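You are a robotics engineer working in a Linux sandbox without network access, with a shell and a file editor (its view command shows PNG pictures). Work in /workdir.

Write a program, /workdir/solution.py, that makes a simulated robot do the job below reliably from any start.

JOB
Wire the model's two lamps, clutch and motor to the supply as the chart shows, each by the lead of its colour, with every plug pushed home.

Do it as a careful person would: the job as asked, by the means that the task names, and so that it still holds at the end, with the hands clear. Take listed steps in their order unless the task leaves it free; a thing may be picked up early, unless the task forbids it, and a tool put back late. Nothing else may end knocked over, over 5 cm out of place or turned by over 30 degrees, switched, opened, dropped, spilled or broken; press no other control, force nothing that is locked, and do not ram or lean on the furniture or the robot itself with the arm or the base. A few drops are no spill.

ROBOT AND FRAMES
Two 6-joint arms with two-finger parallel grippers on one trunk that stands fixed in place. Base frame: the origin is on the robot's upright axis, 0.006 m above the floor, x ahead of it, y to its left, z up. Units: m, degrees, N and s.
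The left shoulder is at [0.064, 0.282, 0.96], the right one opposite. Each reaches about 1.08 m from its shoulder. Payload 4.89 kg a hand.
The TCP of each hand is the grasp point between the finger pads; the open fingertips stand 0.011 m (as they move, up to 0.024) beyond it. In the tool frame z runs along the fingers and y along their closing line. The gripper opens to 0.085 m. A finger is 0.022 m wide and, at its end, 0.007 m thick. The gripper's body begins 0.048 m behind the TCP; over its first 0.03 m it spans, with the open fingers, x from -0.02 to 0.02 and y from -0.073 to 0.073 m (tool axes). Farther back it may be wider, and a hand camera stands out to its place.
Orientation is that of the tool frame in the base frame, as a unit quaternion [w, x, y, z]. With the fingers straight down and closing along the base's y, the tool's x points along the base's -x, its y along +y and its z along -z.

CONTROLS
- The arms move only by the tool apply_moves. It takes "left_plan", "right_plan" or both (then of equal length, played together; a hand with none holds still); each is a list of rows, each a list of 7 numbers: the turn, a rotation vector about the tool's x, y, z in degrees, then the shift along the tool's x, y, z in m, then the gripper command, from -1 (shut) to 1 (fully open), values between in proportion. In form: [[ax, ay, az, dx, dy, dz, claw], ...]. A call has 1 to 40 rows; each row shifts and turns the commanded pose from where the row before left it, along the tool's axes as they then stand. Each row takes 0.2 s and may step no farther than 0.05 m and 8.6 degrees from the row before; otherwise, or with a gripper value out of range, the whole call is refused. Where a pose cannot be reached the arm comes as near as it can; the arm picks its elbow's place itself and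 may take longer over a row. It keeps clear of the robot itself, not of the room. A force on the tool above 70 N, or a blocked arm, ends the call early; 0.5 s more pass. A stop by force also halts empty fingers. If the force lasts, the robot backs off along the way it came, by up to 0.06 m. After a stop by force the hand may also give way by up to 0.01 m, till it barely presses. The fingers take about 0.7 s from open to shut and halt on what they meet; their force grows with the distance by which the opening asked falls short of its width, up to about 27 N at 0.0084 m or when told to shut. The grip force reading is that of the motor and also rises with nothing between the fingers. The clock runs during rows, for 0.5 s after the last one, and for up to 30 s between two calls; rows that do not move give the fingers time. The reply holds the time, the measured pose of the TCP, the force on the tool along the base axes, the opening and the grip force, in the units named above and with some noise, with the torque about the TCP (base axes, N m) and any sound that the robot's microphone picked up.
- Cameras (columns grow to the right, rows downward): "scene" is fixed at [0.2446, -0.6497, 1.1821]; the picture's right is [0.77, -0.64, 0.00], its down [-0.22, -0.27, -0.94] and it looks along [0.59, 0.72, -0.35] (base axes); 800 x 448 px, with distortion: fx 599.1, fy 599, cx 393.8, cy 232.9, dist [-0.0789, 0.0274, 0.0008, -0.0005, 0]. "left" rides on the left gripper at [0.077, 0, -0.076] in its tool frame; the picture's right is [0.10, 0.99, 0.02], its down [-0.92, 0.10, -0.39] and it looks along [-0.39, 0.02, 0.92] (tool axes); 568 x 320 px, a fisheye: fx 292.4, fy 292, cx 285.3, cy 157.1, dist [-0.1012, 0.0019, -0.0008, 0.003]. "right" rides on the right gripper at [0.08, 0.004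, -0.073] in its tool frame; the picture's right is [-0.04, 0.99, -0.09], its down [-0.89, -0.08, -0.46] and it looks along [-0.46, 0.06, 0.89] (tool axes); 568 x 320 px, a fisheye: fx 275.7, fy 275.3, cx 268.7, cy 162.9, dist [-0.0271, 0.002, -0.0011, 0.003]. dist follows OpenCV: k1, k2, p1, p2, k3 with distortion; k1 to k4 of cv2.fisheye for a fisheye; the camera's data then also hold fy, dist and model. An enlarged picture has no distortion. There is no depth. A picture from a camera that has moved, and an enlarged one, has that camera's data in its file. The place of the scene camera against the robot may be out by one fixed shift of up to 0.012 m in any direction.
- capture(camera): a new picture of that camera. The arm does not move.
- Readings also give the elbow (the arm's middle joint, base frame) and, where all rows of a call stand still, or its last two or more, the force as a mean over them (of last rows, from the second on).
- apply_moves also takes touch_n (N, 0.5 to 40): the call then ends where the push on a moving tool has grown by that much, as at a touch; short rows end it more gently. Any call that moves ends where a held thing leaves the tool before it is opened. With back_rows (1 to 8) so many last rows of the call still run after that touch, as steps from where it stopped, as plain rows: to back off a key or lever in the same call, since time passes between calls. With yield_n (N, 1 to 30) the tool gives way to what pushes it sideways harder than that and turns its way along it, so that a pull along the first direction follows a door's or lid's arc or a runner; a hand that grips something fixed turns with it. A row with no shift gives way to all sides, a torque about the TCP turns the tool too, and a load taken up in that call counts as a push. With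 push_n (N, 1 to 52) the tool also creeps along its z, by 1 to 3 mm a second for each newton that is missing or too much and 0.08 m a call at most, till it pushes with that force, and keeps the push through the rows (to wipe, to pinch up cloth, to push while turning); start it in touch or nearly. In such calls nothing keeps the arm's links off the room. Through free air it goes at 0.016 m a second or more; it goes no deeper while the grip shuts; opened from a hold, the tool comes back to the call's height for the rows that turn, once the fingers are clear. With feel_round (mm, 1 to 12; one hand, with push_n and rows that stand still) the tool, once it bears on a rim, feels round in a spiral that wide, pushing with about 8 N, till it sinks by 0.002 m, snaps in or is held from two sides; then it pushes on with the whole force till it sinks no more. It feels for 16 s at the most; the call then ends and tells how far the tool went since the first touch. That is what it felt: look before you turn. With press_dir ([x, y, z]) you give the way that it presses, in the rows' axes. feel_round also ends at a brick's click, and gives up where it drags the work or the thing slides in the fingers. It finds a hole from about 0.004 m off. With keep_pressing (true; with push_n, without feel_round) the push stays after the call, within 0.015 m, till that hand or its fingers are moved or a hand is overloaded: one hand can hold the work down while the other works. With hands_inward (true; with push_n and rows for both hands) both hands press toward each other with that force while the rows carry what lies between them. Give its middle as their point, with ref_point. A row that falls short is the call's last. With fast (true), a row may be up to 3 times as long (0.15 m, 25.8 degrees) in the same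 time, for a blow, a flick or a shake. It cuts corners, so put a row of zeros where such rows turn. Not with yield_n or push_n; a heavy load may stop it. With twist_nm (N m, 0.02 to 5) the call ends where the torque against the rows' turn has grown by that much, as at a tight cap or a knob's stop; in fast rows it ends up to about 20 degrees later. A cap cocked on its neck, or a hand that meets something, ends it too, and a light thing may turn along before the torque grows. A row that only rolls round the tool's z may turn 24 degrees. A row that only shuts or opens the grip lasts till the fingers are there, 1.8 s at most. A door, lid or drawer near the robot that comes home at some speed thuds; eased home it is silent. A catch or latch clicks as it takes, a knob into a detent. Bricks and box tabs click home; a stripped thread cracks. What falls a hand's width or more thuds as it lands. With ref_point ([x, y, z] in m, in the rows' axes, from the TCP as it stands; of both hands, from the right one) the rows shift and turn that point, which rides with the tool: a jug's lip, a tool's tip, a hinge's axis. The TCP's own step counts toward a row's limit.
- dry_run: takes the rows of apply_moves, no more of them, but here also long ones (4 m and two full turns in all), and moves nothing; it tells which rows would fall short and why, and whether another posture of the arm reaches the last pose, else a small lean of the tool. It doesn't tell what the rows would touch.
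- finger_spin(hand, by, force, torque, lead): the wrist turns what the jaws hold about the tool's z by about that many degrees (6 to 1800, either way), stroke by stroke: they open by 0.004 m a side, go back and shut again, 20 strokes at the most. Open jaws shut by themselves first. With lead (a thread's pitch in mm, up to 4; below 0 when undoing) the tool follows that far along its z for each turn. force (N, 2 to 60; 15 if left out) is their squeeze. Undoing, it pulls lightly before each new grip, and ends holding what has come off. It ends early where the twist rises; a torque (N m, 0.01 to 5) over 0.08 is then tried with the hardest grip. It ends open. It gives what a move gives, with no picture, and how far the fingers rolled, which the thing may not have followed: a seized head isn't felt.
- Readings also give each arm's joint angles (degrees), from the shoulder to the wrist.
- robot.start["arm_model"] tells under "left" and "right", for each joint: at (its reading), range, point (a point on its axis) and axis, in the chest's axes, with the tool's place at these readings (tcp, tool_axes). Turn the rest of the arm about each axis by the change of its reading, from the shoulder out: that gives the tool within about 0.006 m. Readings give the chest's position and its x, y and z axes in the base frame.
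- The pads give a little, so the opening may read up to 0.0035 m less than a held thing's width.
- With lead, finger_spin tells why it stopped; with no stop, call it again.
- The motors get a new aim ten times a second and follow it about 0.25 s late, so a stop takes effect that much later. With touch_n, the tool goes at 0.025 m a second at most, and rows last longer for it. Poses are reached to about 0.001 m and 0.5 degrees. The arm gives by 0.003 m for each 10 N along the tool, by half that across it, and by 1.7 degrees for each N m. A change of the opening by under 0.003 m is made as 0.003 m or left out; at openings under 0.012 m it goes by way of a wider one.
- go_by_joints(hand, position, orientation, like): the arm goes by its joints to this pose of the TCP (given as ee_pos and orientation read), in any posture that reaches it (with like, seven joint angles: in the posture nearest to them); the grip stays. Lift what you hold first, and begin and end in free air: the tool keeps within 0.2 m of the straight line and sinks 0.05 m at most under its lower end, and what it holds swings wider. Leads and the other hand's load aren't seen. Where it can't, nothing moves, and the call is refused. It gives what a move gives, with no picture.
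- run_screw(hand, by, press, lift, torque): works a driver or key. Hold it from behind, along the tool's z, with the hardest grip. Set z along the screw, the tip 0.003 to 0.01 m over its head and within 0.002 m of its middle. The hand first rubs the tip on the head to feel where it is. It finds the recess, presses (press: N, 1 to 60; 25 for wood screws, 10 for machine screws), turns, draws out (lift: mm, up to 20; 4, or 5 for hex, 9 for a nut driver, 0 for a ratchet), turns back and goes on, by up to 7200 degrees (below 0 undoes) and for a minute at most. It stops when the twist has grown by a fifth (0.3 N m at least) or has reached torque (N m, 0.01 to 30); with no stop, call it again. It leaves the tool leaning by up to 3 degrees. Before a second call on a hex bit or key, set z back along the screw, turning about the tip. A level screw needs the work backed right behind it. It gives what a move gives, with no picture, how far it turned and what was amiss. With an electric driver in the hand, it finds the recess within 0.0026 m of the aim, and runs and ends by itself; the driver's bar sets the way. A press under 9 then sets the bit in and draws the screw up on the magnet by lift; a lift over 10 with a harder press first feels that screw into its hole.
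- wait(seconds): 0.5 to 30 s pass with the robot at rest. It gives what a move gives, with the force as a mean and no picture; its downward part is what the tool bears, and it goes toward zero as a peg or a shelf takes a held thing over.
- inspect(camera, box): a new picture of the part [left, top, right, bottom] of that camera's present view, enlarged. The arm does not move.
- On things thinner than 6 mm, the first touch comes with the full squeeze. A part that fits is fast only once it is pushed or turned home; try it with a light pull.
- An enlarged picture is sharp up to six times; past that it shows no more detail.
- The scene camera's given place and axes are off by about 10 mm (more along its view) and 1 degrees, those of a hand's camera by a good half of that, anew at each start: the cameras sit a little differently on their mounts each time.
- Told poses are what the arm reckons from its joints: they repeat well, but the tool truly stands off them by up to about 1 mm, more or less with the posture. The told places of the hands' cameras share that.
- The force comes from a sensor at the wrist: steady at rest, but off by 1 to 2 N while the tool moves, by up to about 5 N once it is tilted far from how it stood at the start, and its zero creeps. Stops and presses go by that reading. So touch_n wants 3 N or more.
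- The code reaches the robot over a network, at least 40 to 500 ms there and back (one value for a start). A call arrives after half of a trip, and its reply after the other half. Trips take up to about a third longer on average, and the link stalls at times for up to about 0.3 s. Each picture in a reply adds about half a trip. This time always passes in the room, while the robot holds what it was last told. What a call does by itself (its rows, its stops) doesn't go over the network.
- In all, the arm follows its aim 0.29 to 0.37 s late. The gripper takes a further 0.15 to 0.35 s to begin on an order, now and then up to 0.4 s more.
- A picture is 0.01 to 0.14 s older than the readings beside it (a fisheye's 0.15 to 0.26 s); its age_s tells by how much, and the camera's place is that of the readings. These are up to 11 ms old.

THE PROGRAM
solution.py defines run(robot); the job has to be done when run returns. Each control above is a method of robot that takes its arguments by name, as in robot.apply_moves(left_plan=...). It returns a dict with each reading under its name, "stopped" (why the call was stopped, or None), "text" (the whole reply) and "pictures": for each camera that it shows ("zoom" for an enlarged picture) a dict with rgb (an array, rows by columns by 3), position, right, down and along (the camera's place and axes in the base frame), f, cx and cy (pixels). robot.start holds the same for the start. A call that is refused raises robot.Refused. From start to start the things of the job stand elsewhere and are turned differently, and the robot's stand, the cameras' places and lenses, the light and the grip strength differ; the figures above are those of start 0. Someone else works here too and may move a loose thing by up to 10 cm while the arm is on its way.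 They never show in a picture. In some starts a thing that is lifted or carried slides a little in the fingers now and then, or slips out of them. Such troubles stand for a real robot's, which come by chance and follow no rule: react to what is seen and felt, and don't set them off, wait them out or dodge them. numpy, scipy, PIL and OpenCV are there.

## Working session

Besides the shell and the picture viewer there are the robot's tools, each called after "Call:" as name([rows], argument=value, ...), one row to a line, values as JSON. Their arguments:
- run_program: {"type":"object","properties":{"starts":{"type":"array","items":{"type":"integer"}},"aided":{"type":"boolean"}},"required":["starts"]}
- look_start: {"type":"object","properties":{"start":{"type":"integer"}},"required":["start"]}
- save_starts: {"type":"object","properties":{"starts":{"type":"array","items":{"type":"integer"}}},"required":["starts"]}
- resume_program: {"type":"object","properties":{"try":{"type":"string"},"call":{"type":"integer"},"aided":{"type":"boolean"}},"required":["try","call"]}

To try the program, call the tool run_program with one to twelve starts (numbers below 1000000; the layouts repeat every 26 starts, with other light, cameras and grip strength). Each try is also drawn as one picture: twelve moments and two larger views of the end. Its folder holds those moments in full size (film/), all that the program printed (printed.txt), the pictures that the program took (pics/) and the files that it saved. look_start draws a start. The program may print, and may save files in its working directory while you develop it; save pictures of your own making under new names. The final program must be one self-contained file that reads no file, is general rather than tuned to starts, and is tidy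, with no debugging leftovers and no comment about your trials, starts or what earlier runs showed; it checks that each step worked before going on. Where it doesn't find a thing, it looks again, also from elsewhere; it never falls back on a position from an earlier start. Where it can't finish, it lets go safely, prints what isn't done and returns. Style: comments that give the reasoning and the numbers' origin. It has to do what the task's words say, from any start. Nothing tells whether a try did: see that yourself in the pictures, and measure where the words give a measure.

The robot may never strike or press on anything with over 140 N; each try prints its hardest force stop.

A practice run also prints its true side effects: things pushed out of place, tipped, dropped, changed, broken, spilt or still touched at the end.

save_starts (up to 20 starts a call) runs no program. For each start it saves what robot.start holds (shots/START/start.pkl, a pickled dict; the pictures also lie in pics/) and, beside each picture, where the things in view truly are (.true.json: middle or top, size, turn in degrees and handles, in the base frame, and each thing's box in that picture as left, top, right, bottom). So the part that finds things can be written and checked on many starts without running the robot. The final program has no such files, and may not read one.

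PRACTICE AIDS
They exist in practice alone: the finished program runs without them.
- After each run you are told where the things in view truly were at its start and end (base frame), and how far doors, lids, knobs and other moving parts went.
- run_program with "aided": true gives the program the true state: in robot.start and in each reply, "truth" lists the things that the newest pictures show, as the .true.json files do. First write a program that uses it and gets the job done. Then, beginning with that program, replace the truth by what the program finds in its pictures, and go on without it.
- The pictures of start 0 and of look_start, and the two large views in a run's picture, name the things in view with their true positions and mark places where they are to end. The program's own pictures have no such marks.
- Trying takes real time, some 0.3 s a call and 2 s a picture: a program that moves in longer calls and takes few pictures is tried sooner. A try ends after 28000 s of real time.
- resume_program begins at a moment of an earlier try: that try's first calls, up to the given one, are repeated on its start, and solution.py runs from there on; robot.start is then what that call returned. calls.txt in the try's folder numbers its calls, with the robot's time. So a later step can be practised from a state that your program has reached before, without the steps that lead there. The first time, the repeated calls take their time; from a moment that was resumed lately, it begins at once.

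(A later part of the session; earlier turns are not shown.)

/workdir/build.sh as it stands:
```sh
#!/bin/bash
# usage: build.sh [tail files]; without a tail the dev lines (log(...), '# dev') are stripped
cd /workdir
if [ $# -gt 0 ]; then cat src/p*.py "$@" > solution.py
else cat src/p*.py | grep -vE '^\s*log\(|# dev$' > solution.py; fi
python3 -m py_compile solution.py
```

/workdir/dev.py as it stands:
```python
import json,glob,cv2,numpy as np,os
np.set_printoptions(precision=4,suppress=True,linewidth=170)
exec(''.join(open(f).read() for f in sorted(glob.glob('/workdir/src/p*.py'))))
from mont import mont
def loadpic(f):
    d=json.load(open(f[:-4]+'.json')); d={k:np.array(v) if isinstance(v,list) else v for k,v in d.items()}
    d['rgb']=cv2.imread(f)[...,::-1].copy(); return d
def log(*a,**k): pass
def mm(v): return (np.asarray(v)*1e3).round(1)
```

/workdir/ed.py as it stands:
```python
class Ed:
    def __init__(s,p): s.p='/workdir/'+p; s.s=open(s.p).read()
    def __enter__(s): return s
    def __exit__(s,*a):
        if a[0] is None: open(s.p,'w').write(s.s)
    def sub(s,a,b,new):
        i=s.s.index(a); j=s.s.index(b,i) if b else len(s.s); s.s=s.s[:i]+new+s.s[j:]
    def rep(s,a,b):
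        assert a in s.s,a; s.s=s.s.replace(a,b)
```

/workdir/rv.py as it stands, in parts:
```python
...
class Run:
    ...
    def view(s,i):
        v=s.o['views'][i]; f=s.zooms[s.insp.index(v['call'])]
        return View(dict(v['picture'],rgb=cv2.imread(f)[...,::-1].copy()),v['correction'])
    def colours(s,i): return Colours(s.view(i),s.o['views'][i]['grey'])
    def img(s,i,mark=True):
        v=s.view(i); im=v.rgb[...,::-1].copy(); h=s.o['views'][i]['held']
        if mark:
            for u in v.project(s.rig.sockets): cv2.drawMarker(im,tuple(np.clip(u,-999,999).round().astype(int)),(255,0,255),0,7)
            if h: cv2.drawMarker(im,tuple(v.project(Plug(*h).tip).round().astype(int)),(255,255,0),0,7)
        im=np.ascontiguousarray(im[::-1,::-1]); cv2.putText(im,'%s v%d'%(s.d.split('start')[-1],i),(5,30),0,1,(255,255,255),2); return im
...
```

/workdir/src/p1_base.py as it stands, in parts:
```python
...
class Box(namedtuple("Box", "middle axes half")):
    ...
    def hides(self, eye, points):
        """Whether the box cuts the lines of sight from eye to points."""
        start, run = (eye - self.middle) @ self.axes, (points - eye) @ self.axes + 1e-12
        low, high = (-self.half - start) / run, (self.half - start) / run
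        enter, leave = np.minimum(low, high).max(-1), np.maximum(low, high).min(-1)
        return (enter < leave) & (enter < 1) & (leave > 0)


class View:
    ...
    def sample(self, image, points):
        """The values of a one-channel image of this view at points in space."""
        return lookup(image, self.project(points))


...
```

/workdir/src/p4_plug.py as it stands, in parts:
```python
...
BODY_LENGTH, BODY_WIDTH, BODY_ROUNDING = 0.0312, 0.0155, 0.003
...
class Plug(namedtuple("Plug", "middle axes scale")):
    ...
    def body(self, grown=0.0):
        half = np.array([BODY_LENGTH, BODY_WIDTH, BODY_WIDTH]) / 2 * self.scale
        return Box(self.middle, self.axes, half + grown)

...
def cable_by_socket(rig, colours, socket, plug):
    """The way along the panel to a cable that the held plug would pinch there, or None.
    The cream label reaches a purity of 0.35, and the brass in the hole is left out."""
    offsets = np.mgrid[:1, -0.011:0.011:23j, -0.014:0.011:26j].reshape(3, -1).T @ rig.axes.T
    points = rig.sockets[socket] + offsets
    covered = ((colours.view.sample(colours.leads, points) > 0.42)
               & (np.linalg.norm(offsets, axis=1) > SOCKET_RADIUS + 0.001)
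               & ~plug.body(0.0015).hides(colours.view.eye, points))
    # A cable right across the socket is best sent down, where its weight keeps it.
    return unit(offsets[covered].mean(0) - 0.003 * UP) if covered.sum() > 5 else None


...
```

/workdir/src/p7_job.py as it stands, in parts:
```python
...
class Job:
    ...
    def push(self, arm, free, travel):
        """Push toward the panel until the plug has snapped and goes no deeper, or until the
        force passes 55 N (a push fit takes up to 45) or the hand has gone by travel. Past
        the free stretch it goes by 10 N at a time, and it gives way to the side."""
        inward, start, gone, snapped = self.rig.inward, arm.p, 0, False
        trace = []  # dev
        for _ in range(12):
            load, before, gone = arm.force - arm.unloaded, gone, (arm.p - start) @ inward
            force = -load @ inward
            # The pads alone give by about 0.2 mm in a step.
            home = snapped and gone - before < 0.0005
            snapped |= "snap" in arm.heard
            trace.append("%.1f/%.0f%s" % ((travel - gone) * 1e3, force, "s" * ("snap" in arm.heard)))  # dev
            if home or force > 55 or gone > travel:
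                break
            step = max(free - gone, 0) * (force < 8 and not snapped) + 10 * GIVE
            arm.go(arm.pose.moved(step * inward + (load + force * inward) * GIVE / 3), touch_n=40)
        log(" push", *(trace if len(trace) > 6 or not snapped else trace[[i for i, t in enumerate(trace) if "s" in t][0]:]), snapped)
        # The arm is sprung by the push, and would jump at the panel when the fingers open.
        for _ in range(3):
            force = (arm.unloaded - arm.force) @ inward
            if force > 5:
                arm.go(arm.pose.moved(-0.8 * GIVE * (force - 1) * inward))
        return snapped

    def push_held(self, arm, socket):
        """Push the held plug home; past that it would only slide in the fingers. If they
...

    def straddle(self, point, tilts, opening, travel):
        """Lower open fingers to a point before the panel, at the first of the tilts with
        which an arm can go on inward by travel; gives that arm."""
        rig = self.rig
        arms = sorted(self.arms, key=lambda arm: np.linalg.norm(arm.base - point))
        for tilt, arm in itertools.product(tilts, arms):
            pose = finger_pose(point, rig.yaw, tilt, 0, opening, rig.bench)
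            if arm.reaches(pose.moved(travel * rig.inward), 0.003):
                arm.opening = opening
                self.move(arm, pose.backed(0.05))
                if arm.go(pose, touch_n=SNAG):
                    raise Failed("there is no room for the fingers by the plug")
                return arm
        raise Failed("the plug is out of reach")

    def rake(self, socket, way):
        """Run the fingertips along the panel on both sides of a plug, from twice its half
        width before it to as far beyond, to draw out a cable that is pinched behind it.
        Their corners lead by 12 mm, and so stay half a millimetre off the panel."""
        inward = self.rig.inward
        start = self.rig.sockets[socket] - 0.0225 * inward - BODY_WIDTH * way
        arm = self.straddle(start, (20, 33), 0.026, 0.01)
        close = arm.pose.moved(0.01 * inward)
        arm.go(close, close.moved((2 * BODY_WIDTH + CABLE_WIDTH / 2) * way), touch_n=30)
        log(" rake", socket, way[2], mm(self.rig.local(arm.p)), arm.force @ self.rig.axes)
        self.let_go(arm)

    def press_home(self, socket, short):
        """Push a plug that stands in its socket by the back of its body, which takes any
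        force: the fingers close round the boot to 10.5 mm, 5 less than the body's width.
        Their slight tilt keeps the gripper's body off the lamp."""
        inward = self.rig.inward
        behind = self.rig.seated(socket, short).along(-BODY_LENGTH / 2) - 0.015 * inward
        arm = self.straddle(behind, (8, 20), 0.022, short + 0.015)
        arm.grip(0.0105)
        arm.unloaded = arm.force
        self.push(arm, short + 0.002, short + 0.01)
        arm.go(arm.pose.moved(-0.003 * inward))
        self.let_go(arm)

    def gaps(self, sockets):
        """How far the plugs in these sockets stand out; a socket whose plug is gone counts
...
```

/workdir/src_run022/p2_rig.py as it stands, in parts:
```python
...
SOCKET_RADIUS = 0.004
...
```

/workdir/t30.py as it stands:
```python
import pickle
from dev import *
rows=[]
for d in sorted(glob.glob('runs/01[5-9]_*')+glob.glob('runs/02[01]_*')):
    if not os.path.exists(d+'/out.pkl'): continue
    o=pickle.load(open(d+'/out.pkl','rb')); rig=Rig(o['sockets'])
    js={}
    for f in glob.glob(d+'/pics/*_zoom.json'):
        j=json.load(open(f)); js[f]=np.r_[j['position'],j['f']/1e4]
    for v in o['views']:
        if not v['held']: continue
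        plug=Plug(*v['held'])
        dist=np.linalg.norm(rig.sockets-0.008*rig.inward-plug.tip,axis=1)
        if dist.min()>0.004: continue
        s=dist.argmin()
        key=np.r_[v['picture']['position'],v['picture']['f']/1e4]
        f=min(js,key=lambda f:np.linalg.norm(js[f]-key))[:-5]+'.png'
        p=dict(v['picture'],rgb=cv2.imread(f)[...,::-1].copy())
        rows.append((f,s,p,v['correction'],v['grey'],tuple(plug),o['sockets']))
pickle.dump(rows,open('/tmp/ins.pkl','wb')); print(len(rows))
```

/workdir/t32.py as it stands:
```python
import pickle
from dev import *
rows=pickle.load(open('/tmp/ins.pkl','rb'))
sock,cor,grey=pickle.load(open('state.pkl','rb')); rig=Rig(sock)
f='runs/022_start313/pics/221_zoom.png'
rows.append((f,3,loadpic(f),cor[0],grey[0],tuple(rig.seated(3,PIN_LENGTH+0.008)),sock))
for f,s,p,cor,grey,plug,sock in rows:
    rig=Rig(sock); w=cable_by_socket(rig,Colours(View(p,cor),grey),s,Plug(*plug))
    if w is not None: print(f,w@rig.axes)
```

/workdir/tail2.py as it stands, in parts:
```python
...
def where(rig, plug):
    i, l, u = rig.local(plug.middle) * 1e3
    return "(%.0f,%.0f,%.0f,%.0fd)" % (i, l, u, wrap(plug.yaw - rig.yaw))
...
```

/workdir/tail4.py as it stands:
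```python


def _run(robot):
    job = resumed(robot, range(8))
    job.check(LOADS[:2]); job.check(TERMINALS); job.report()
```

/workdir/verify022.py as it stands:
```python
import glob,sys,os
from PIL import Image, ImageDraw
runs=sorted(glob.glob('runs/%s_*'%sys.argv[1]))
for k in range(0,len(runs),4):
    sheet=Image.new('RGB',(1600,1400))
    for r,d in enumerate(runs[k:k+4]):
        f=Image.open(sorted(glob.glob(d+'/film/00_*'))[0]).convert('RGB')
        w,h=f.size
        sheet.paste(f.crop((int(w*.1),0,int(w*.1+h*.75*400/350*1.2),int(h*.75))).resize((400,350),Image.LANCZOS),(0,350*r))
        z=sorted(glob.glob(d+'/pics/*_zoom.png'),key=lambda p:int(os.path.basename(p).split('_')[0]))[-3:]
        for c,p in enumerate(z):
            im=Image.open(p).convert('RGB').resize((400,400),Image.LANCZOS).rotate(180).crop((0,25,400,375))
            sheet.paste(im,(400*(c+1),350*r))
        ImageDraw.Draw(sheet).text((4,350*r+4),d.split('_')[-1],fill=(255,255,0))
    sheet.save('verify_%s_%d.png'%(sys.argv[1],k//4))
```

```bash
cd /workdir && cat runs/027_start417/log.txt; grep stands runs/027_start417/quiet.txt | awk '{printf "%s:%s ", $4,$6}'; python3 mkstate.py 026_start495 | head -1; sed -i 's/job.check(TERMINALS)/job.check(LOADS[:2]); job.check(TERMINALS)/' tail4.py; ./build.sh tail2.py state.py tail4.py
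```

```text
#4 v0  press 4 2.4
#7 v0  rake 4 -1.0 [-19.2 -22.2  29.2] [0.2 0.5 0.4]
#20 v0  push 12.4/0 8.6/10 8.2/20 4.9/19 4.7/27 4.4/34 4.4/44 4.2/50 4.1/58 False
#26 v0  press 2 2.7
#30 v0  rake 2 -1.0 [-19.4  68.3  29.5] [-0.3  0.2 -0.1]
#39 v0  push 5.6/21s 5.4/28 True
3:-1.7 4:0.9 5:-1.3 2:1.2 3:-1.0 4:-1.2 5:-0.6 2:-0.8 miss 0.00012966211754415465 yaw -6.648915961472085 scale 0.9988989618840424
```

Call:
resume_program(try="026_start495", call=472)

```text
start 495: the program ran to its end; ended at 1174 s after 34 calls; force stops 0; side effects: none; picture: runs/028_start495/film.png
truly, at the start (base frame, m): red lead middle [0.916, 0.448, 0.737]; red plug middle [1.029, 0.43, 0.742], turned -125.0 degrees; red plug middle [1.024, 0.369, 0.742], turned -114.0 degrees; yellow lead middle [0.918, 0.249, 0.783]; yellow plug middle [1.026, 0.241, 0.744], turned -101.0 degrees; blue lead middle [0.747, -0.364, 0.737]; blue plug middle [0.869, -0.346, 0.742], turned -86.0 degrees; blue plug middle [0.863, -0.423, 0.742], turned -114.0 degrees; green lead middle [0.63, -0.515, 0.737]; green plug middle [0.675, -0.398, 0.742], turned -43.0 degrees; green plug middle [0.766, -0.475, 0.742], turned -65.0 degrees
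truly, at the end (base frame, m): red lead middle [0.736, 0.107, 0.758]; red plug middle [0.82, -0.004, 0.763], turned -97.0 degrees; red plug middle [0.844, 0.194, 0.763], turned -96.0 degrees; yellow lead middle [0.779, 0.016, 0.754]; yellow plug middle [0.834, 0.111, 0.763], turned -96.0 degrees; yellow plug middle [0.815, -0.048, 0.763], turned 70.0 degrees; blue lead middle [0.721, -0.05, 0.76]; blue plug middle [0.802, -0.163, 0.763], turned -97.0 degrees; blue plug middle [0.826, 0.041, 0.763], turned -96.0 degrees; green lead middle [0.705, -0.156, 0.749]; green plug middle [0.792, -0.246, 0.763], turned -97.0 degrees; green plug middle [0.81, -0.093, 0.763], turned -97.0 degrees; wiring chart middle [1.051, -0.106, 0.919], turned -89.0 degrees
All eight plugs are home.
home 8 t 1173.5
```

```bash
cd /workdir && cat runs/028_start495/log.txt; grep stands runs/028_start495/quiet.txt | awk '{printf "%s:%s ", $4,$6}'; python3 - <<'E'
from rv import *
a,b=Run('026_start417'),Run('026_start495')
ims=[a.img(18,False),a.img(26,False),a.img(45,False),b.img(30,False)]
for n in ('027_start417','028_start495'):
    r=Run(n); k=len(r.o['views']); ims+=[r.img(i,False) for i in (k-2,k-1)]
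ims=[cv2.resize(i,(400,400),interpolation=cv2.INTER_AREA) for i in ims]
cv2.imwrite('sheet.png',np.vstack([np.hstack(ims[:4]),np.hstack(ims[4:])]))
E
```

```text
#7 v1  press 3 2.5
#10 v1  rake 3 -1.0 [-18.8  21.7  29.8] [-3.7 -0.7  5.1]
#24 v1  push 12.5/0 8.7/13 8.3/18 7.2/26 6.9/34 6.3/42 4.9/47 4.7/54 4.5/62 False
0:-1.4 1:-1.1 3:1.5 4:-1.0 5:-0.5 2:-0.7 3:0.0 4:-0.8 5:-0.3 2:-0.5 
```

View /workdir/sheet.png

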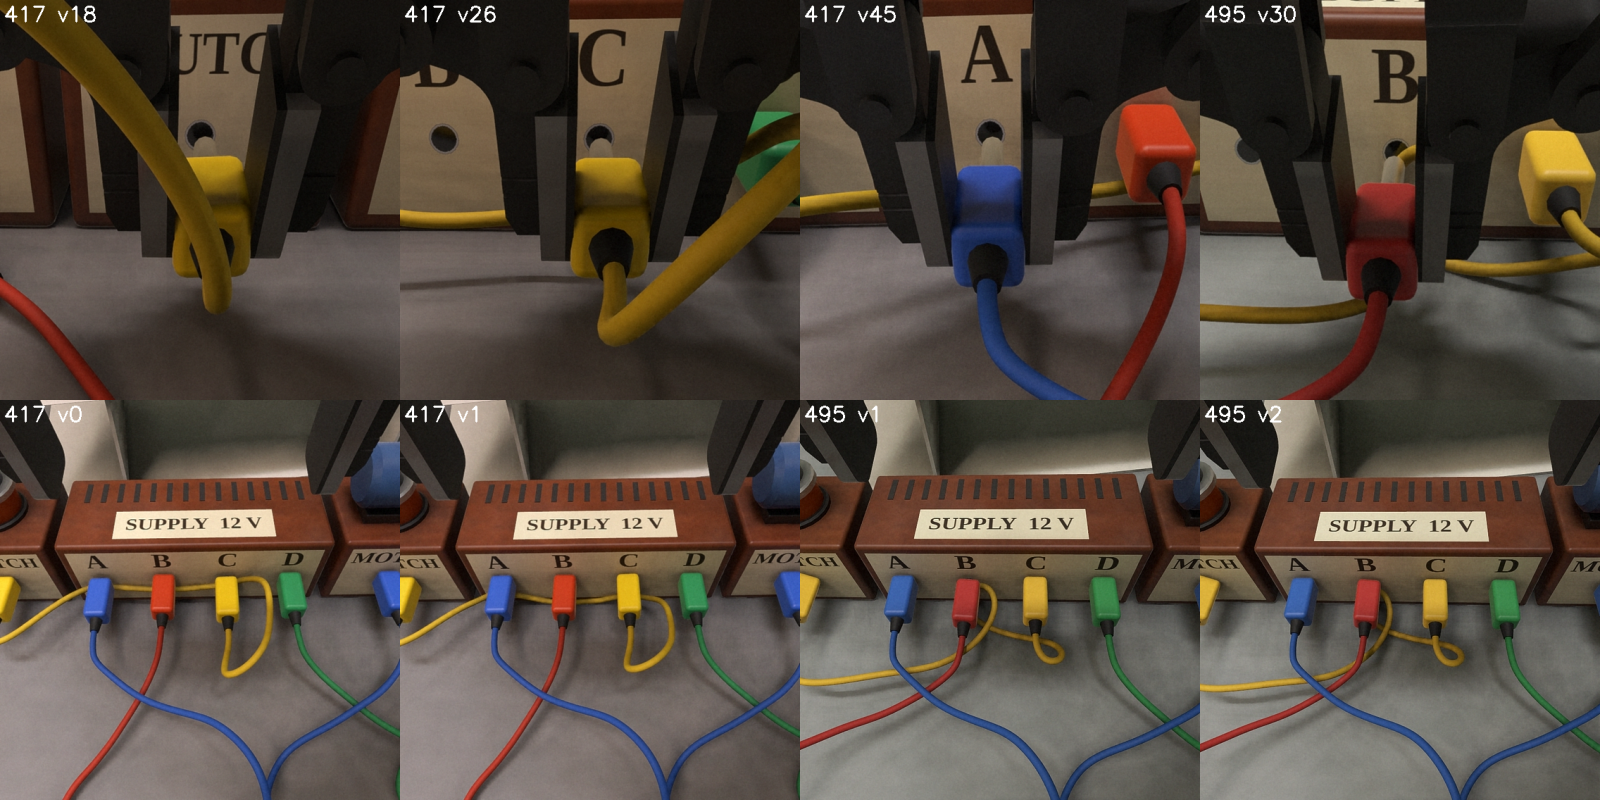

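```bash
cd /workdir && python3 - <<'E'
from ed import Ed
with Ed('src/p4_plug.py') as e:
    e.rep('''0.35, and the brass in the hole is left out."""''','''0.35, and the brass in the hole 0.5."""''')
    e.sub('    covered = ((colours.view.sample(colours.leads, points) > 0.42)','    # A cable right across','''    least = np.where(np.linalg.norm(offsets, axis=1) < SOCKET_RADIUS + 0.001, 0.55, 0.42)
    covered = ((colours.view.sample(colours.leads, points) > least)
               & ~plug.body(0.0015).hides(colours.view.eye, points))
''')
with Ed('src/p7_job.py') as e:
    e.rep('def straddle(self, point, tilts, opening, travel):','def straddle(self, point, tilts, travel):')
    e.rep('''        """Lower open fingers to a point before the panel, at the first of the tilts with
        which an arm can go on inward by travel; gives that arm."""
        rig = self.rig
''','''        """Lower the fingers, open to a plug's diagonal, to a point before the panel, at the
        first of the tilts with which an arm can go on inward by travel; gives that arm."""
        rig, opening = self.rig, np.sqrt(2) * BODY_WIDTH
''')
    e.rep('(20, 33), 0.026, 0.01)','(20, 33), 0.01)')
    e.rep('(8, 20), 0.022, short','(8, 20), short')
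E
sed -i "s/runs\/02\[01\]_\*/runs\/02[016]_*/" t30.py && python3 t30.py && python3 mkstate.py 022_start313 >/dev/null && python3 t32.py; ./build.sh tail2.py
```

```text
480
runs/015_start1/pics/208_zoom.png [ 0.     -0.7737 -0.6336]
runs/017_start117/pics/214_zoom.png [-0.      0.5145 -0.8575]
runs/020_start209/pics/217_zoom.png [-0.     -0.8391 -0.544 ]
runs/021_start239/pics/161_zoom.png [-0.      0.9924 -0.1231]
runs/026_start417/pics/146_zoom.png [ 0.      0.8136 -0.5814]
runs/026_start417/pics/150_zoom.png [ 0.     0.787 -0.617]
runs/026_start417/pics/154_zoom.png [ 0.      0.8501 -0.5267]
runs/026_start495/pics/219_zoom.png [-0.     -0.6727 -0.7399]
runs/022_start313/pics/221_zoom.png [ 0.      0.4878 -0.8729]
```

Call:
run_program(starts=[521,547,573,599,625,651,495])

```text
start 521: the program ran to its end; ended at 630 s after 270 calls; force stops 0; side effects: none; picture: runs/029_start521/film.png
truly, at the start (base frame, m): red lead middle [0.916, 0.448, 0.737]; red plug middle [1.029, 0.43, 0.742], turned -125.0 degrees; red plug middle [1.024, 0.369, 0.742], turned -114.0 degrees; yellow lead middle [0.918, 0.249, 0.783]; yellow plug middle [1.026, 0.241, 0.744], turned -101.0 degrees; yellow plug middle [0.987, 0.192, 0.742], turned -93.0 degrees; blue lead middle [0.747, -0.364, 0.737]; blue plug middle [0.869, -0.346, 0.742], turned -86.0 degrees; blue plug middle [0.863, -0.423, 0.742], turned -114.0 degrees; green lead middle [0.63, -0.515, 0.737]; green plug middle [0.675, -0.398, 0.742], turned -43.0 degrees; green plug middle [0.766, -0.475, 0.742], turned -65.0 degrees
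truly, at the end (base frame, m): red lead middle [0.737, 0.108, 0.758]; red plug middle [0.821, -0.004, 0.763], turned -97.0 degrees; red plug middle [0.844, 0.194, 0.763], turned -96.0 degrees; yellow lead middle [0.79, 0.032, 0.78]; yellow plug middle [0.834, 0.111, 0.763], turned -97.0 degrees; yellow plug middle [0.816, -0.048, 0.763], turned 25.0 degrees; blue lead middle [0.72, -0.05, 0.76]; blue plug middle [0.802, -0.163, 0.763], turned -97.0 degrees; blue plug middle [0.826, 0.041, 0.763], turned -97.0 degrees; green lead middle [0.705, -0.155, 0.749]; green plug middle [0.792, -0.246, 0.763], turned -97.0 degrees; green plug middle [0.81, -0.093, 0.763], turned -97.0 degrees
All eight plugs are home.
home 8 t 629.9

start 547: the program ran to its end; ended at 632 s after 255 calls; force stops 0; side effects: none; picture: runs/029_start547/film.png
truly, at the start (base frame, m): red lead middle [0.916, 0.448, 0.737]; red plug middle [1.029, 0.43, 0.742], turned -125.0 degrees; red plug middle [1.024, 0.369, 0.742], turned -114.0 degrees; yellow lead middle [0.918, 0.249, 0.783]; yellow plug middle [1.026, 0.241, 0.744], turned -101.0 degrees; blue lead middle [0.747, -0.364, 0.737]; blue plug middle [0.869, -0.346, 0.742], turned -86.0 degrees; blue plug middle [0.863, -0.423, 0.742], turned -114.0 degrees; green lead middle [0.63, -0.515, 0.737]; green plug middle [0.675, -0.398, 0.742], turned -43.0 degrees; green plug middle [0.766, -0.475, 0.742], turned -65.0 degrees
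truly, at the end (base frame, m): red lead middle [0.737, 0.108, 0.758]; red plug middle [0.821, -0.004, 0.763], turned -97.0 degrees; red plug middle [0.844, 0.194, 0.763], turned -96.0 degrees; yellow lead middle [0.791, 0.031, 0.78]; yellow plug middle [0.834, 0.111, 0.763], turned -97.0 degrees; yellow plug middle [0.815, -0.048, 0.763], turned -77.0 degrees; blue lead middle [0.719, -0.051, 0.76]; blue plug middle [0.802, -0.163, 0.763], turned -97.0 degrees; blue plug middle [0.826, 0.041, 0.763], turned -97.0 degrees; green lead middle [0.705, -0.155, 0.749]; green plug middle [0.792, -0.246, 0.763], turned -97.0 degrees; green plug middle [0.81, -0.093, 0.763], turned -97.0 degrees
All eight plugs are home.
home 8 t 632.0

start 573: the program ran to its end; ended at 635 s after 255 calls; force stops 0; side effects: none; picture: runs/029_start573/film.png
truly, at the start (base frame, m): red lead middle [0.916, 0.448, 0.737]; red plug middle [1.029, 0.43, 0.742], turned -125.0 degrees; red plug middle [1.024, 0.369, 0.742], turned -114.0 degrees; yellow lead middle [0.918, 0.249, 0.783]; yellow plug middle [1.026, 0.241, 0.744], turned -101.0 degrees; yellow plug middle [0.987, 0.192, 0.742], turned -93.0 degrees; blue lead middle [0.747, -0.364, 0.737]; blue plug middle [0.869, -0.346, 0.742], turned -86.0 degrees; blue plug middle [0.863, -0.423, 0.742], turned -114.0 degrees; green lead middle [0.63, -0.515, 0.737]; green plug middle [0.675, -0.398, 0.742], turned -43.0 degrees; green plug middle [0.766, -0.475, 0.742], turned -65.0 degrees
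truly, at the end (base frame, m): red lead middle [0.737, 0.108, 0.758]; red plug middle [0.821, -0.004, 0.763], turned -97.0 degrees; red plug middle [0.844, 0.194, 0.763], turned -96.0 degrees; yellow lead middle [0.783, 0.04, 0.747]; yellow plug middle [0.834, 0.111, 0.763], turned 67.0 degrees; yellow plug middle [0.816, -0.048, 0.763], turned 77.0 degrees; blue lead middle [0.718, -0.052, 0.76]; blue plug middle [0.802, -0.163, 0.763], turned -97.0 degrees; blue plug middle [0.826, 0.041, 0.763], turned -96.0 degrees; green lead middle [0.705, -0.154, 0.749]; green plug middle [0.792, -0.246, 0.763], turned -97.0 degrees; green plug middle [0.81, -0.093, 0.763], turned -97.0 degrees
All eight plugs are home.
home 8 t 635.4

start 599: the program ran to its end; ended at 665 s after 279 calls; force stops 0; side effects: none; picture: runs/029_start599/film.png
truly, at the start (base frame, m): red lead middle [0.916, 0.448, 0.737]; red plug middle [1.029, 0.43, 0.742], turned -125.0 degrees; red plug middle [1.024, 0.369, 0.742], turned -114.0 degrees; yellow lead middle [0.918, 0.249, 0.783]; yellow plug middle [1.026, 0.241, 0.744], turned -101.0 degrees; yellow plug middle [0.987, 0.192, 0.742], turned -93.0 degrees; blue lead middle [0.747, -0.364, 0.737]; blue plug middle [0.869, -0.346, 0.742], turned -86.0 degrees; blue plug middle [0.863, -0.423, 0.742], turned -114.0 degrees; green lead middle [0.63, -0.515, 0.737]; green plug middle [0.675, -0.398, 0.742], turned -43.0 degrees; green plug middle [0.766, -0.475, 0.742], turned -65.0 degrees
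truly, at the end (base frame, m): red lead middle [0.737, 0.108, 0.758]; red plug middle [0.821, -0.004, 0.763], turned -97.0 degrees; red plug middle [0.844, 0.194, 0.763], turned -97.0 degrees; yellow lead middle [0.787, 0.0, 0.76]; yellow plug middle [0.815, -0.048, 0.763], turned -97.0 degrees; yellow plug middle [0.834, 0.111, 0.763], turned -97.0 degrees; blue lead middle [0.719, -0.051, 0.76]; blue plug middle [0.802, -0.163, 0.763], turned -97.0 degrees; blue plug middle [0.826, 0.041, 0.763], turned -97.0 degrees; green lead middle [0.704, -0.155, 0.749]; green plug middle [0.792, -0.246, 0.763], turned -97.0 degrees; green plug middle [0.81, -0.093, 0.763], turned -97.0 degrees
All eight plugs are home.
home 8 t 665.2

start 625: the program ran to its end; ended at 597 s after 249 calls; force stops 0; side effects: none; picture: runs/029_start625/film.png
truly, at the start (base frame, m): red lead middle [0.916, 0.448, 0.737]; red plug middle [1.029, 0.43, 0.742], turned -125.0 degrees; red plug middle [1.024, 0.369, 0.742], turned -114.0 degrees; yellow lead middle [0.918, 0.249, 0.783]; yellow plug middle [1.026, 0.241, 0.744], turned -101.0 degrees; yellow plug middle [0.987, 0.192, 0.742], turned -93.0 degrees; blue lead middle [0.747, -0.364, 0.737]; blue plug middle [0.869, -0.346, 0.742], turned -86.0 degrees; blue plug middle [0.863, -0.423, 0.742], turned -114.0 degrees; green lead middle [0.63, -0.515, 0.737]; green plug middle [0.675, -0.398, 0.742], turned -43.0 degrees; green plug middle [0.766, -0.475, 0.742], turned -65.0 degrees
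truly, at the end (base frame, m): red lead middle [0.737, 0.108, 0.758]; red plug middle [0.821, -0.004, 0.763], turned -97.0 degrees; red plug middle [0.844, 0.194, 0.763], turned -97.0 degrees; yellow lead middle [0.782, 0.039, 0.747]; yellow plug middle [0.834, 0.111, 0.763], turned -49.0 degrees; yellow plug middle [0.815, -0.048, 0.763], turned 146.0 degrees; blue lead middle [0.72, -0.05, 0.76]; blue plug middle [0.802, -0.163, 0.763], turned -97.0 degrees; blue plug middle [0.826, 0.041, 0.763], turned -97.0 degrees; green lead middle [0.704, -0.155, 0.749]; green plug middle [0.792, -0.246, 0.763], turned -97.0 degrees; green plug middle [0.81, -0.093, 0.763], turned -97.0 degrees
All eight plugs are home.
home 8 t 596.7

start 651: the program ran to its end; ended at 612 s after 255 calls; force stops 0; side effects: none; picture: runs/029_start651/film.png
truly, at the start (base frame, m): red lead middle [0.916, 0.448, 0.737]; red plug middle [1.029, 0.43, 0.742], turned -125.0 degrees; red plug middle [1.024, 0.369, 0.742], turned -114.0 degrees; yellow lead middle [0.918, 0.249, 0.783]; yellow plug middle [1.026, 0.241, 0.744], turned -101.0 degrees; blue lead middle [0.747, -0.364, 0.737]; blue plug middle [0.869, -0.346, 0.742], turned -86.0 degrees; blue plug middle [0.863, -0.423, 0.742], turned -114.0 degrees; green lead middle [0.63, -0.515, 0.737]; green plug middle [0.675, -0.398, 0.742], turned -43.0 degrees; green plug middle [0.766, -0.475, 0.742], turned -65.0 degrees
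truly, at the end (base frame, m): red lead middle [0.737, 0.108, 0.758]; red plug middle [0.821, -0.004, 0.763], turned -97.0 degrees; red plug middle [0.844, 0.194, 0.763], turned -97.0 degrees; yellow lead middle [0.783, 0.039, 0.747]; yellow plug middle [0.834, 0.111, 0.763], turned -80.0 degrees; yellow plug middle [0.815, -0.048, 0.763], turned 113.0 degrees; blue lead middle [0.717, -0.053, 0.76]; blue plug middle [0.802, -0.163, 0.763], turned -97.0 degrees; blue plug middle [0.826, 0.041, 0.764], turned -97.0 degrees; green lead middle [0.705, -0.154, 0.749]; green plug middle [0.792, -0.246, 0.763], turned -97.0 degrees; green plug middle [0.81, -0.093, 0.763], turned -97.0 degrees
All eight plugs are home.
home 8 t 612.3

start 495: the program ran to its end; ended at 744 s after 302 calls; force stops 0; side effects: none; picture: runs/029_start495/film.png
truly, at the start (base frame, m): red lead middle [0.916, 0.448, 0.737]; red plug middle [1.029, 0.43, 0.742], turned -125.0 degrees; red plug middle [1.024, 0.369, 0.742], turned -114.0 degrees; yellow lead middle [0.918, 0.249, 0.783]; yellow plug middle [1.026, 0.241, 0.744], turned -101.0 degrees; blue lead middle [0.747, -0.364, 0.737]; blue plug middle [0.869, -0.346, 0.742], turned -86.0 degrees; blue plug middle [0.863, -0.423, 0.742], turned -114.0 degrees; green lead middle [0.63, -0.515, 0.737]; green plug middle [0.675, -0.398, 0.742], turned -43.0 degrees; green plug middle [0.766, -0.475, 0.742], turned -65.0 degrees
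truly, at the end (base frame, m): red lead middle [0.737, 0.108, 0.758]; red plug middle [0.821, -0.004, 0.763], turned -97.0 degrees; red plug middle [0.844, 0.194, 0.763], turned -96.0 degrees; yellow lead middle [0.787, 0.0, 0.761]; yellow plug middle [0.816, -0.048, 0.763], turned -97.0 degrees; yellow plug middle [0.834, 0.111, 0.763], turned -97.0 degrees; blue lead middle [0.719, -0.051, 0.76]; blue plug middle [0.802, -0.163, 0.763], turned -97.0 degrees; blue plug middle [0.826, 0.041, 0.763], turned -96.0 degrees; green lead middle [0.704, -0.155, 0.749]; green plug middle [0.792, -0.246, 0.763], turned -97.0 degrees; green plug middle [0.81, -0.093, 0.763], turned -97.0 degrees
All eight plugs are home.
home 8 t 743.5
```

```bash
cd /workdir; for d in runs/029_*; do echo "== ${d: -3}: $(grep stands $d/quiet.txt | tail -8 | awk '{printf "%s:%s ", $4,$6}')"; grep -E "wipe|still|press|rake|SOUND|False" $d/log.txt | cut -c1-100; done; ./build.sh; awk 'length>100' solution.py; grep -nE "log\(|# dev" solution.py; python3 -m pyflakes solution.py 2>&1 | head; sed -n '/def plug_in/,/def lay_down/p' solution.py
```

```text
== 495: 0:-2.2 1:-2.0 3:-1.2 4:-1.1 5:-0.3 2:-0.4 7:-0.3 6:-0.2 
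#122 v18  push 7.9/3 0.1/13 -2.5/12 False
#129 v19  press 1 4.1
#132 v19  rake 1 -1.0 [-18.8 138.   28.9] [-0.7 -0.4  0.3]
#172 v25  push 19.5/-6 9.1/25 6.3/27 5.5/32 4.9/39 4.6/46 4.1/54 -0.5/50 False
#181 v26  press 4 1.6
#184 v26  rake 4 -1.0 [-19.1 -22.6  29.3] [-1.7  0.2  1.2]
== 521: 0:-1.9 1:-1.6 3:-1.3 4:-1.2 5:-0.7 2:-0.8 7:-0.3 6:-0.2 
#238 v39  press 1 1.3
#241 v39  rake 1 -1.0 [-19.3 137.7  29.6] [-0.1 -0.3  0.7]
#254 v39  push 11.3/0 7.3/6 6.9/14 5.7/22 4.7/28 4.5/37 4.4/45 4.2/51 3.9/62 False
== 547: 0:-1.2 1:-0.9 3:-1.2 4:-1.3 5:-0.5 2:-0.5 7:-0.8 6:-0.8 
#187 v30  wipe 3 [-0.   0.9 -0.4]
== 573: 0:-0.8 1:-0.6 3:-0.6 4:-0.8 5:-0.2 2:-0.3 7:-0.1 6:-0.1 
== 599: 0:-0.7 1:-0.3 3:-0.9 4:-0.7 5:-0.1 2:-0.4 7:-0.0 6:-0.1 
#152 v24  push 13.9/1 5.3/23 4.6/29 3.2/33 -0.6/30 False
#160 v25  press 4 0.9
#163 v25  rake 4 -1.0 [-19.7 -22.2  29.2] [-0.6 -0.2  1.2]
== 625: 0:-0.3 1:-0.5 3:-0.5 4:-0.8 5:-0.2 2:-0.2 7:-0.1 6:-0.3 
== 651: 0:-1.3 1:-0.8 3:-1.0 4:-1.2 5:-0.5 2:-0.9 7:-0.7 6:-0.9 
python3.13: No module named pyflakes
    def plug_in(self, arm, colour, socket):
        """Put the held plug into the socket; without a snap it is looked at at once."""
        snapped = False
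        try:
            self.insert(arm, colour, socket)
            snapped = self.push_held(arm, socket)
        except Failed:
            # A plug that has slipped out of the fingers may well stand in the socket.
            if arm.holding:
                raise
        self.let_go(arm)
        self.room.plugged.add(socket)
        if not snapped:
            self.doubtful.add(socket)
            self.check([socket])

    def straddle(self, point, tilts, travel):
        """Lower the fingers, open to a plug's diagonal, to a point before the panel, at the
        first of the tilts with which an arm can go on inward by travel; gives that arm."""
        rig, opening = self.rig, np.sqrt(2) * BODY_WIDTH
        arms = sorted(self.arms, key=lambda arm: np.linalg.norm(arm.base - point))
        for tilt, arm in itertools.product(tilts, arms):
            pose = finger_pose(point, rig.yaw, tilt, 0, opening, rig.bench)
            if arm.reaches(pose.moved(travel * rig.inward), 0.003):
                arm.opening = opening
                self.move(arm, pose.backed(0.05))
                if arm.go(pose, touch_n=SNAG):
                    raise Failed("there is no room for the fingers by the plug")
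                return arm
        raise Failed("the plug is out of reach")

    def rake(self, socket, way):
        """Run the fingertips along the panel on both sides of a plug, from twice its half
        width before it to as far beyond, to draw out a cable that is pinched behind it.
        Their corners lead by 12 mm, and so stay half a millimetre off the panel."""
        inward = self.rig.inward
        start = self.rig.sockets[socket] - 0.0225 * inward - BODY_WIDTH * way
        arm = self.straddle(start, (20, 33), 0.01)
        close = arm.pose.moved(0.01 * inward)
        arm.go(close, close.moved((2 * BODY_WIDTH + CABLE_WIDTH / 2) * way), touch_n=30)
        self.let_go(arm)

    def press_home(self, socket, short):
        """Push a plug that stands in its socket by the back of its body, which takes any
        force: the fingers close round the boot to 10.5 mm, 5 less than the body's width.
        Their slight tilt keeps the gripper's body off the lamp."""
        inward = self.rig.inward
        behind = self.rig.seated(socket, short).along(-BODY_LENGTH / 2) - 0.015 * inward
        arm = self.straddle(behind, (8, 20), short + 0.015)
        arm.grip(0.0105)
        arm.unloaded = arm.force
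        self.push(arm, short + 0.002, short + 0.01)
        arm.go(arm.pose.moved(-0.003 * inward))
        self.let_go(arm)

    def gaps(self, sockets):
        """How far the plugs in these sockets stand out; a socket whose plug is gone counts
        as open again. The arm's error of about 1 mm shifts all of one picture alike, so
        within that range the deepest plug is taken as the zero."""
        rig, shorts = self.rig, {}
        target = np.mean([rig.seated(socket).middle for socket in sockets], axis=0)
        colours = self.look_down(target, 0.24, 0, 0.12, (58, 48, 38))
        if colours is None:
            raise Failed("the sockets cannot be looked at")
        for lead in self.leads:
            for socket in self.room.plugged.intersection(sockets, lead.sockets):
                short = standing_out(rig, colours, lead.colour, socket)
                if short is None:
                    self.room.plugged.remove(socket)
                    lead.last_seen = [rig.seated(socket, 0.05).middle]
                else:
                    shorts[socket] = short
        zero = np.clip(min(shorts.values(), default=0), -0.0015, 0.0005)
        return {socket: max(short - zero, 0) for socket, short in shorts.items()}

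    def check(self, sockets):
        """Press home what has not snapped or stands out by 1 mm, three times the scatter
        within a picture. A pressed plug may read 1.5 mm, as one that is rolled does. A gap
        that a cable would fill is raked first, downward and upward by turns."""
        for last_look in (False, False, True):
            loose = {socket: gap for socket, gap in self.gaps(sockets).items()
                     if gap > 0.0015 or not self.presses[socket]
                     and (gap > 0.001 or socket in self.doubtful)}
            self.doubtful = self.doubtful.difference(sockets).union(loose)
            if last_look or not loose:
                return
            for socket, gap in loose.items():
                if gap < CABLE_WIDTH + 0.001:
                    self.attempt(self.rake, socket, UP if self.presses[socket] % 2 else -UP)
                self.presses[socket] += self.attempt(self.press_home, socket, gap)

    def lay_down(self, arm):
```

```bash
cd /workdir && for p in "029_start521 1" "026_start421 1" "026_start421 5" "021_start251 5" "026_start436 5"; do set -- $p; echo -n "$p: "; grep -A4 -E "take.*-> $2\$" runs/$1/log.txt | grep push | tail -1; done; grep -h "push" runs/02[0169]_*/log.txt | grep True | awk '{split($(NF-1),a,"/"); print int(a[2]/5)*5}' | sort -n | uniq -c | tr '\n' ';'
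```

```text
029_start521 1: #121 v18  push -1.3/15s True
026_start421 1: #235 v39  push -0.5/18s True
026_start421 5: #189 v30  push 2.2/13s 2.1/24 True
021_start251 5: #146 v22  push -0.0/26s True
026_start436 5: #218 v34  push 2.3/16s 2.2/24 True
      1 10;     22 15;    113 20;    118 25;     33 30;      4 35;      2 40;      1 50;      1 60;
```

```bash
cd /workdir && python3 - <<'E'
from ed import Ed
with Ed('src/p7_job.py') as e:
    e.rep('''        the free stretch it goes by 10 N at a time, and it gives way to the side."""''',
'''        the free stretch it goes by 10 N at a time, and it gives way to the side. Gives
        whether the plug is home, which the snap alone does not tell: it comes 2 mm early."""''')
    e.rep('''        return snapped

    def push_held''','''        return home

    def push_held''')
    e.rep('''        """Put the held plug into the socket; without a snap it is looked at at once."""
        snapped = False
''','''        """Put the held plug into the socket; unless it felt home, it is checked at once."""
        home = False
''')
    e.rep('snapped = self.push_held(arm, socket)','home = self.push_held(arm, socket)')
    e.rep('''        if not snapped:
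            self.doubtful''','''        if not home:
            self.doubtful''')
    e.sub('        """Run the fingertips along','        inward = self.rig.inward\n        start =','''        """Run the fingertips along the panel and past a plug, one on each side, to draw out
        a cable that is pinched behind it. Their corners lead by 12 mm, so they come down
        10.5 mm off the panel and then pass it by half a millimetre."""
''')
    e.rep('''as open again. The arm's error of about 1 mm shifts all of one picture alike, so
        within that range the deepest plug is taken as the zero."""''','''as open again. The errors of arm and camera shift all of one picture alike, by up to
        2.5 mm, so a plug that seems deeper than home sets the zero for the others."""''')
    e.rep('-0.0015, 0.0005)','-0.0025, 0)')
    e.rep('''"""Press home what has not snapped or stands out by 1 mm, three times the scatter''','''"""Press home what is in doubt or stands out by 1 mm, three times the scatter''')
    e.sub('            loose = {socket: gap','            self.doubtful = self.doubtful.diff','''            loose = {socket: gap for socket, gap in self.gaps(sockets).items()
                     if (gap > 0.0015 if self.presses[socket]
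                         else gap > 0.001 or socket in self.doubtful)}
''')
E
./build.sh; awk 'length>100' solution.py; grep -nE "log\(|# dev|trace" solution.py; sed -n '/    def push(/,/def plug_in/p' solution.py; sed -n '/    def look(/,/^# ---/p' solution.py; md5sum solution.py; cp solution.py solution_final2.py
```

```text
    def push(self, arm, free, travel):
        """Push toward the panel until the plug has snapped and goes no deeper, or until the
        force passes 55 N (a push fit takes up to 45) or the hand has gone by travel. Past
        the free stretch it goes by 10 N at a time, and it gives way to the side. Gives
        whether the plug is home, which the snap alone does not tell: it comes 2 mm early."""
        inward, start, gone, snapped = self.rig.inward, arm.p, 0, False
        for _ in range(12):
            load, before, gone = arm.force - arm.unloaded, gone, (arm.p - start) @ inward
            force = -load @ inward
            # The pads alone give by about 0.2 mm in a step.
            home = snapped and gone - before < 0.0005
            snapped |= "snap" in arm.heard
            if home or force > 55 or gone > travel:
                break
            step = max(free - gone, 0) * (force < 8 and not snapped) + 10 * GIVE
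            arm.go(arm.pose.moved(step * inward + (load + force * inward) * GIVE / 3), touch_n=40)
        # The arm is sprung by the push, and would jump at the panel when the fingers open.
        for _ in range(3):
            force = (arm.unloaded - arm.force) @ inward
            if force > 5:
                arm.go(arm.pose.moved(-0.8 * GIVE * (force - 1) * inward))
        return home

    def push_held(self, arm, socket):
        """Push the held plug home; past that it would only slide in the fingers. If they
        hold it far forward, they stop before the panel and leave the rest to press_home."""
        short = self.short_of_home(arm, socket)
        if self.room.clearance(arm.pose.moved(short * self.rig.inward), arm.width) < 0.0005:
            return self.push(arm, short - 0.009, short - 0.008)
        return self.push(arm, short, short + 0.002)

    def plug_in(self, arm, colour, socket):
    def look(self, target, radius):
        """An enlarged picture of the ball of that radius about target."""
        lens = self.lens
        local = ((target - self.p) @ self.axes - self.mount_place) @ self.mount_axes
        off_axis = np.arctan2(np.hypot(*local[:2]), local[2])
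        bent = off_axis * np.polyval([*lens["dist"][::-1], 1], off_axis ** 2)
        size = np.array(lens["rgb"].shape[1::-1])
        middle = [lens["cx"], lens["cy"]] + lens["f"] * bent * unit(local[:2] + 1e-9)
        middle = np.clip(middle, 30, size - 30)
        half = lens["f"] * np.arctan2(radius, np.linalg.norm(local))
        box = np.r_[np.maximum(middle - half, 0), np.minimum(middle + half, size)]
        reply = self.call("inspect", camera=self.name, box=[int(round(b)) for b in box])
        return View(reply["pictures"]["zoom"], self.correction)


# ---------------------------------------------------------------- the model
33f7b3ebf37c58b53f3070e7bcd72026  solution.py
```

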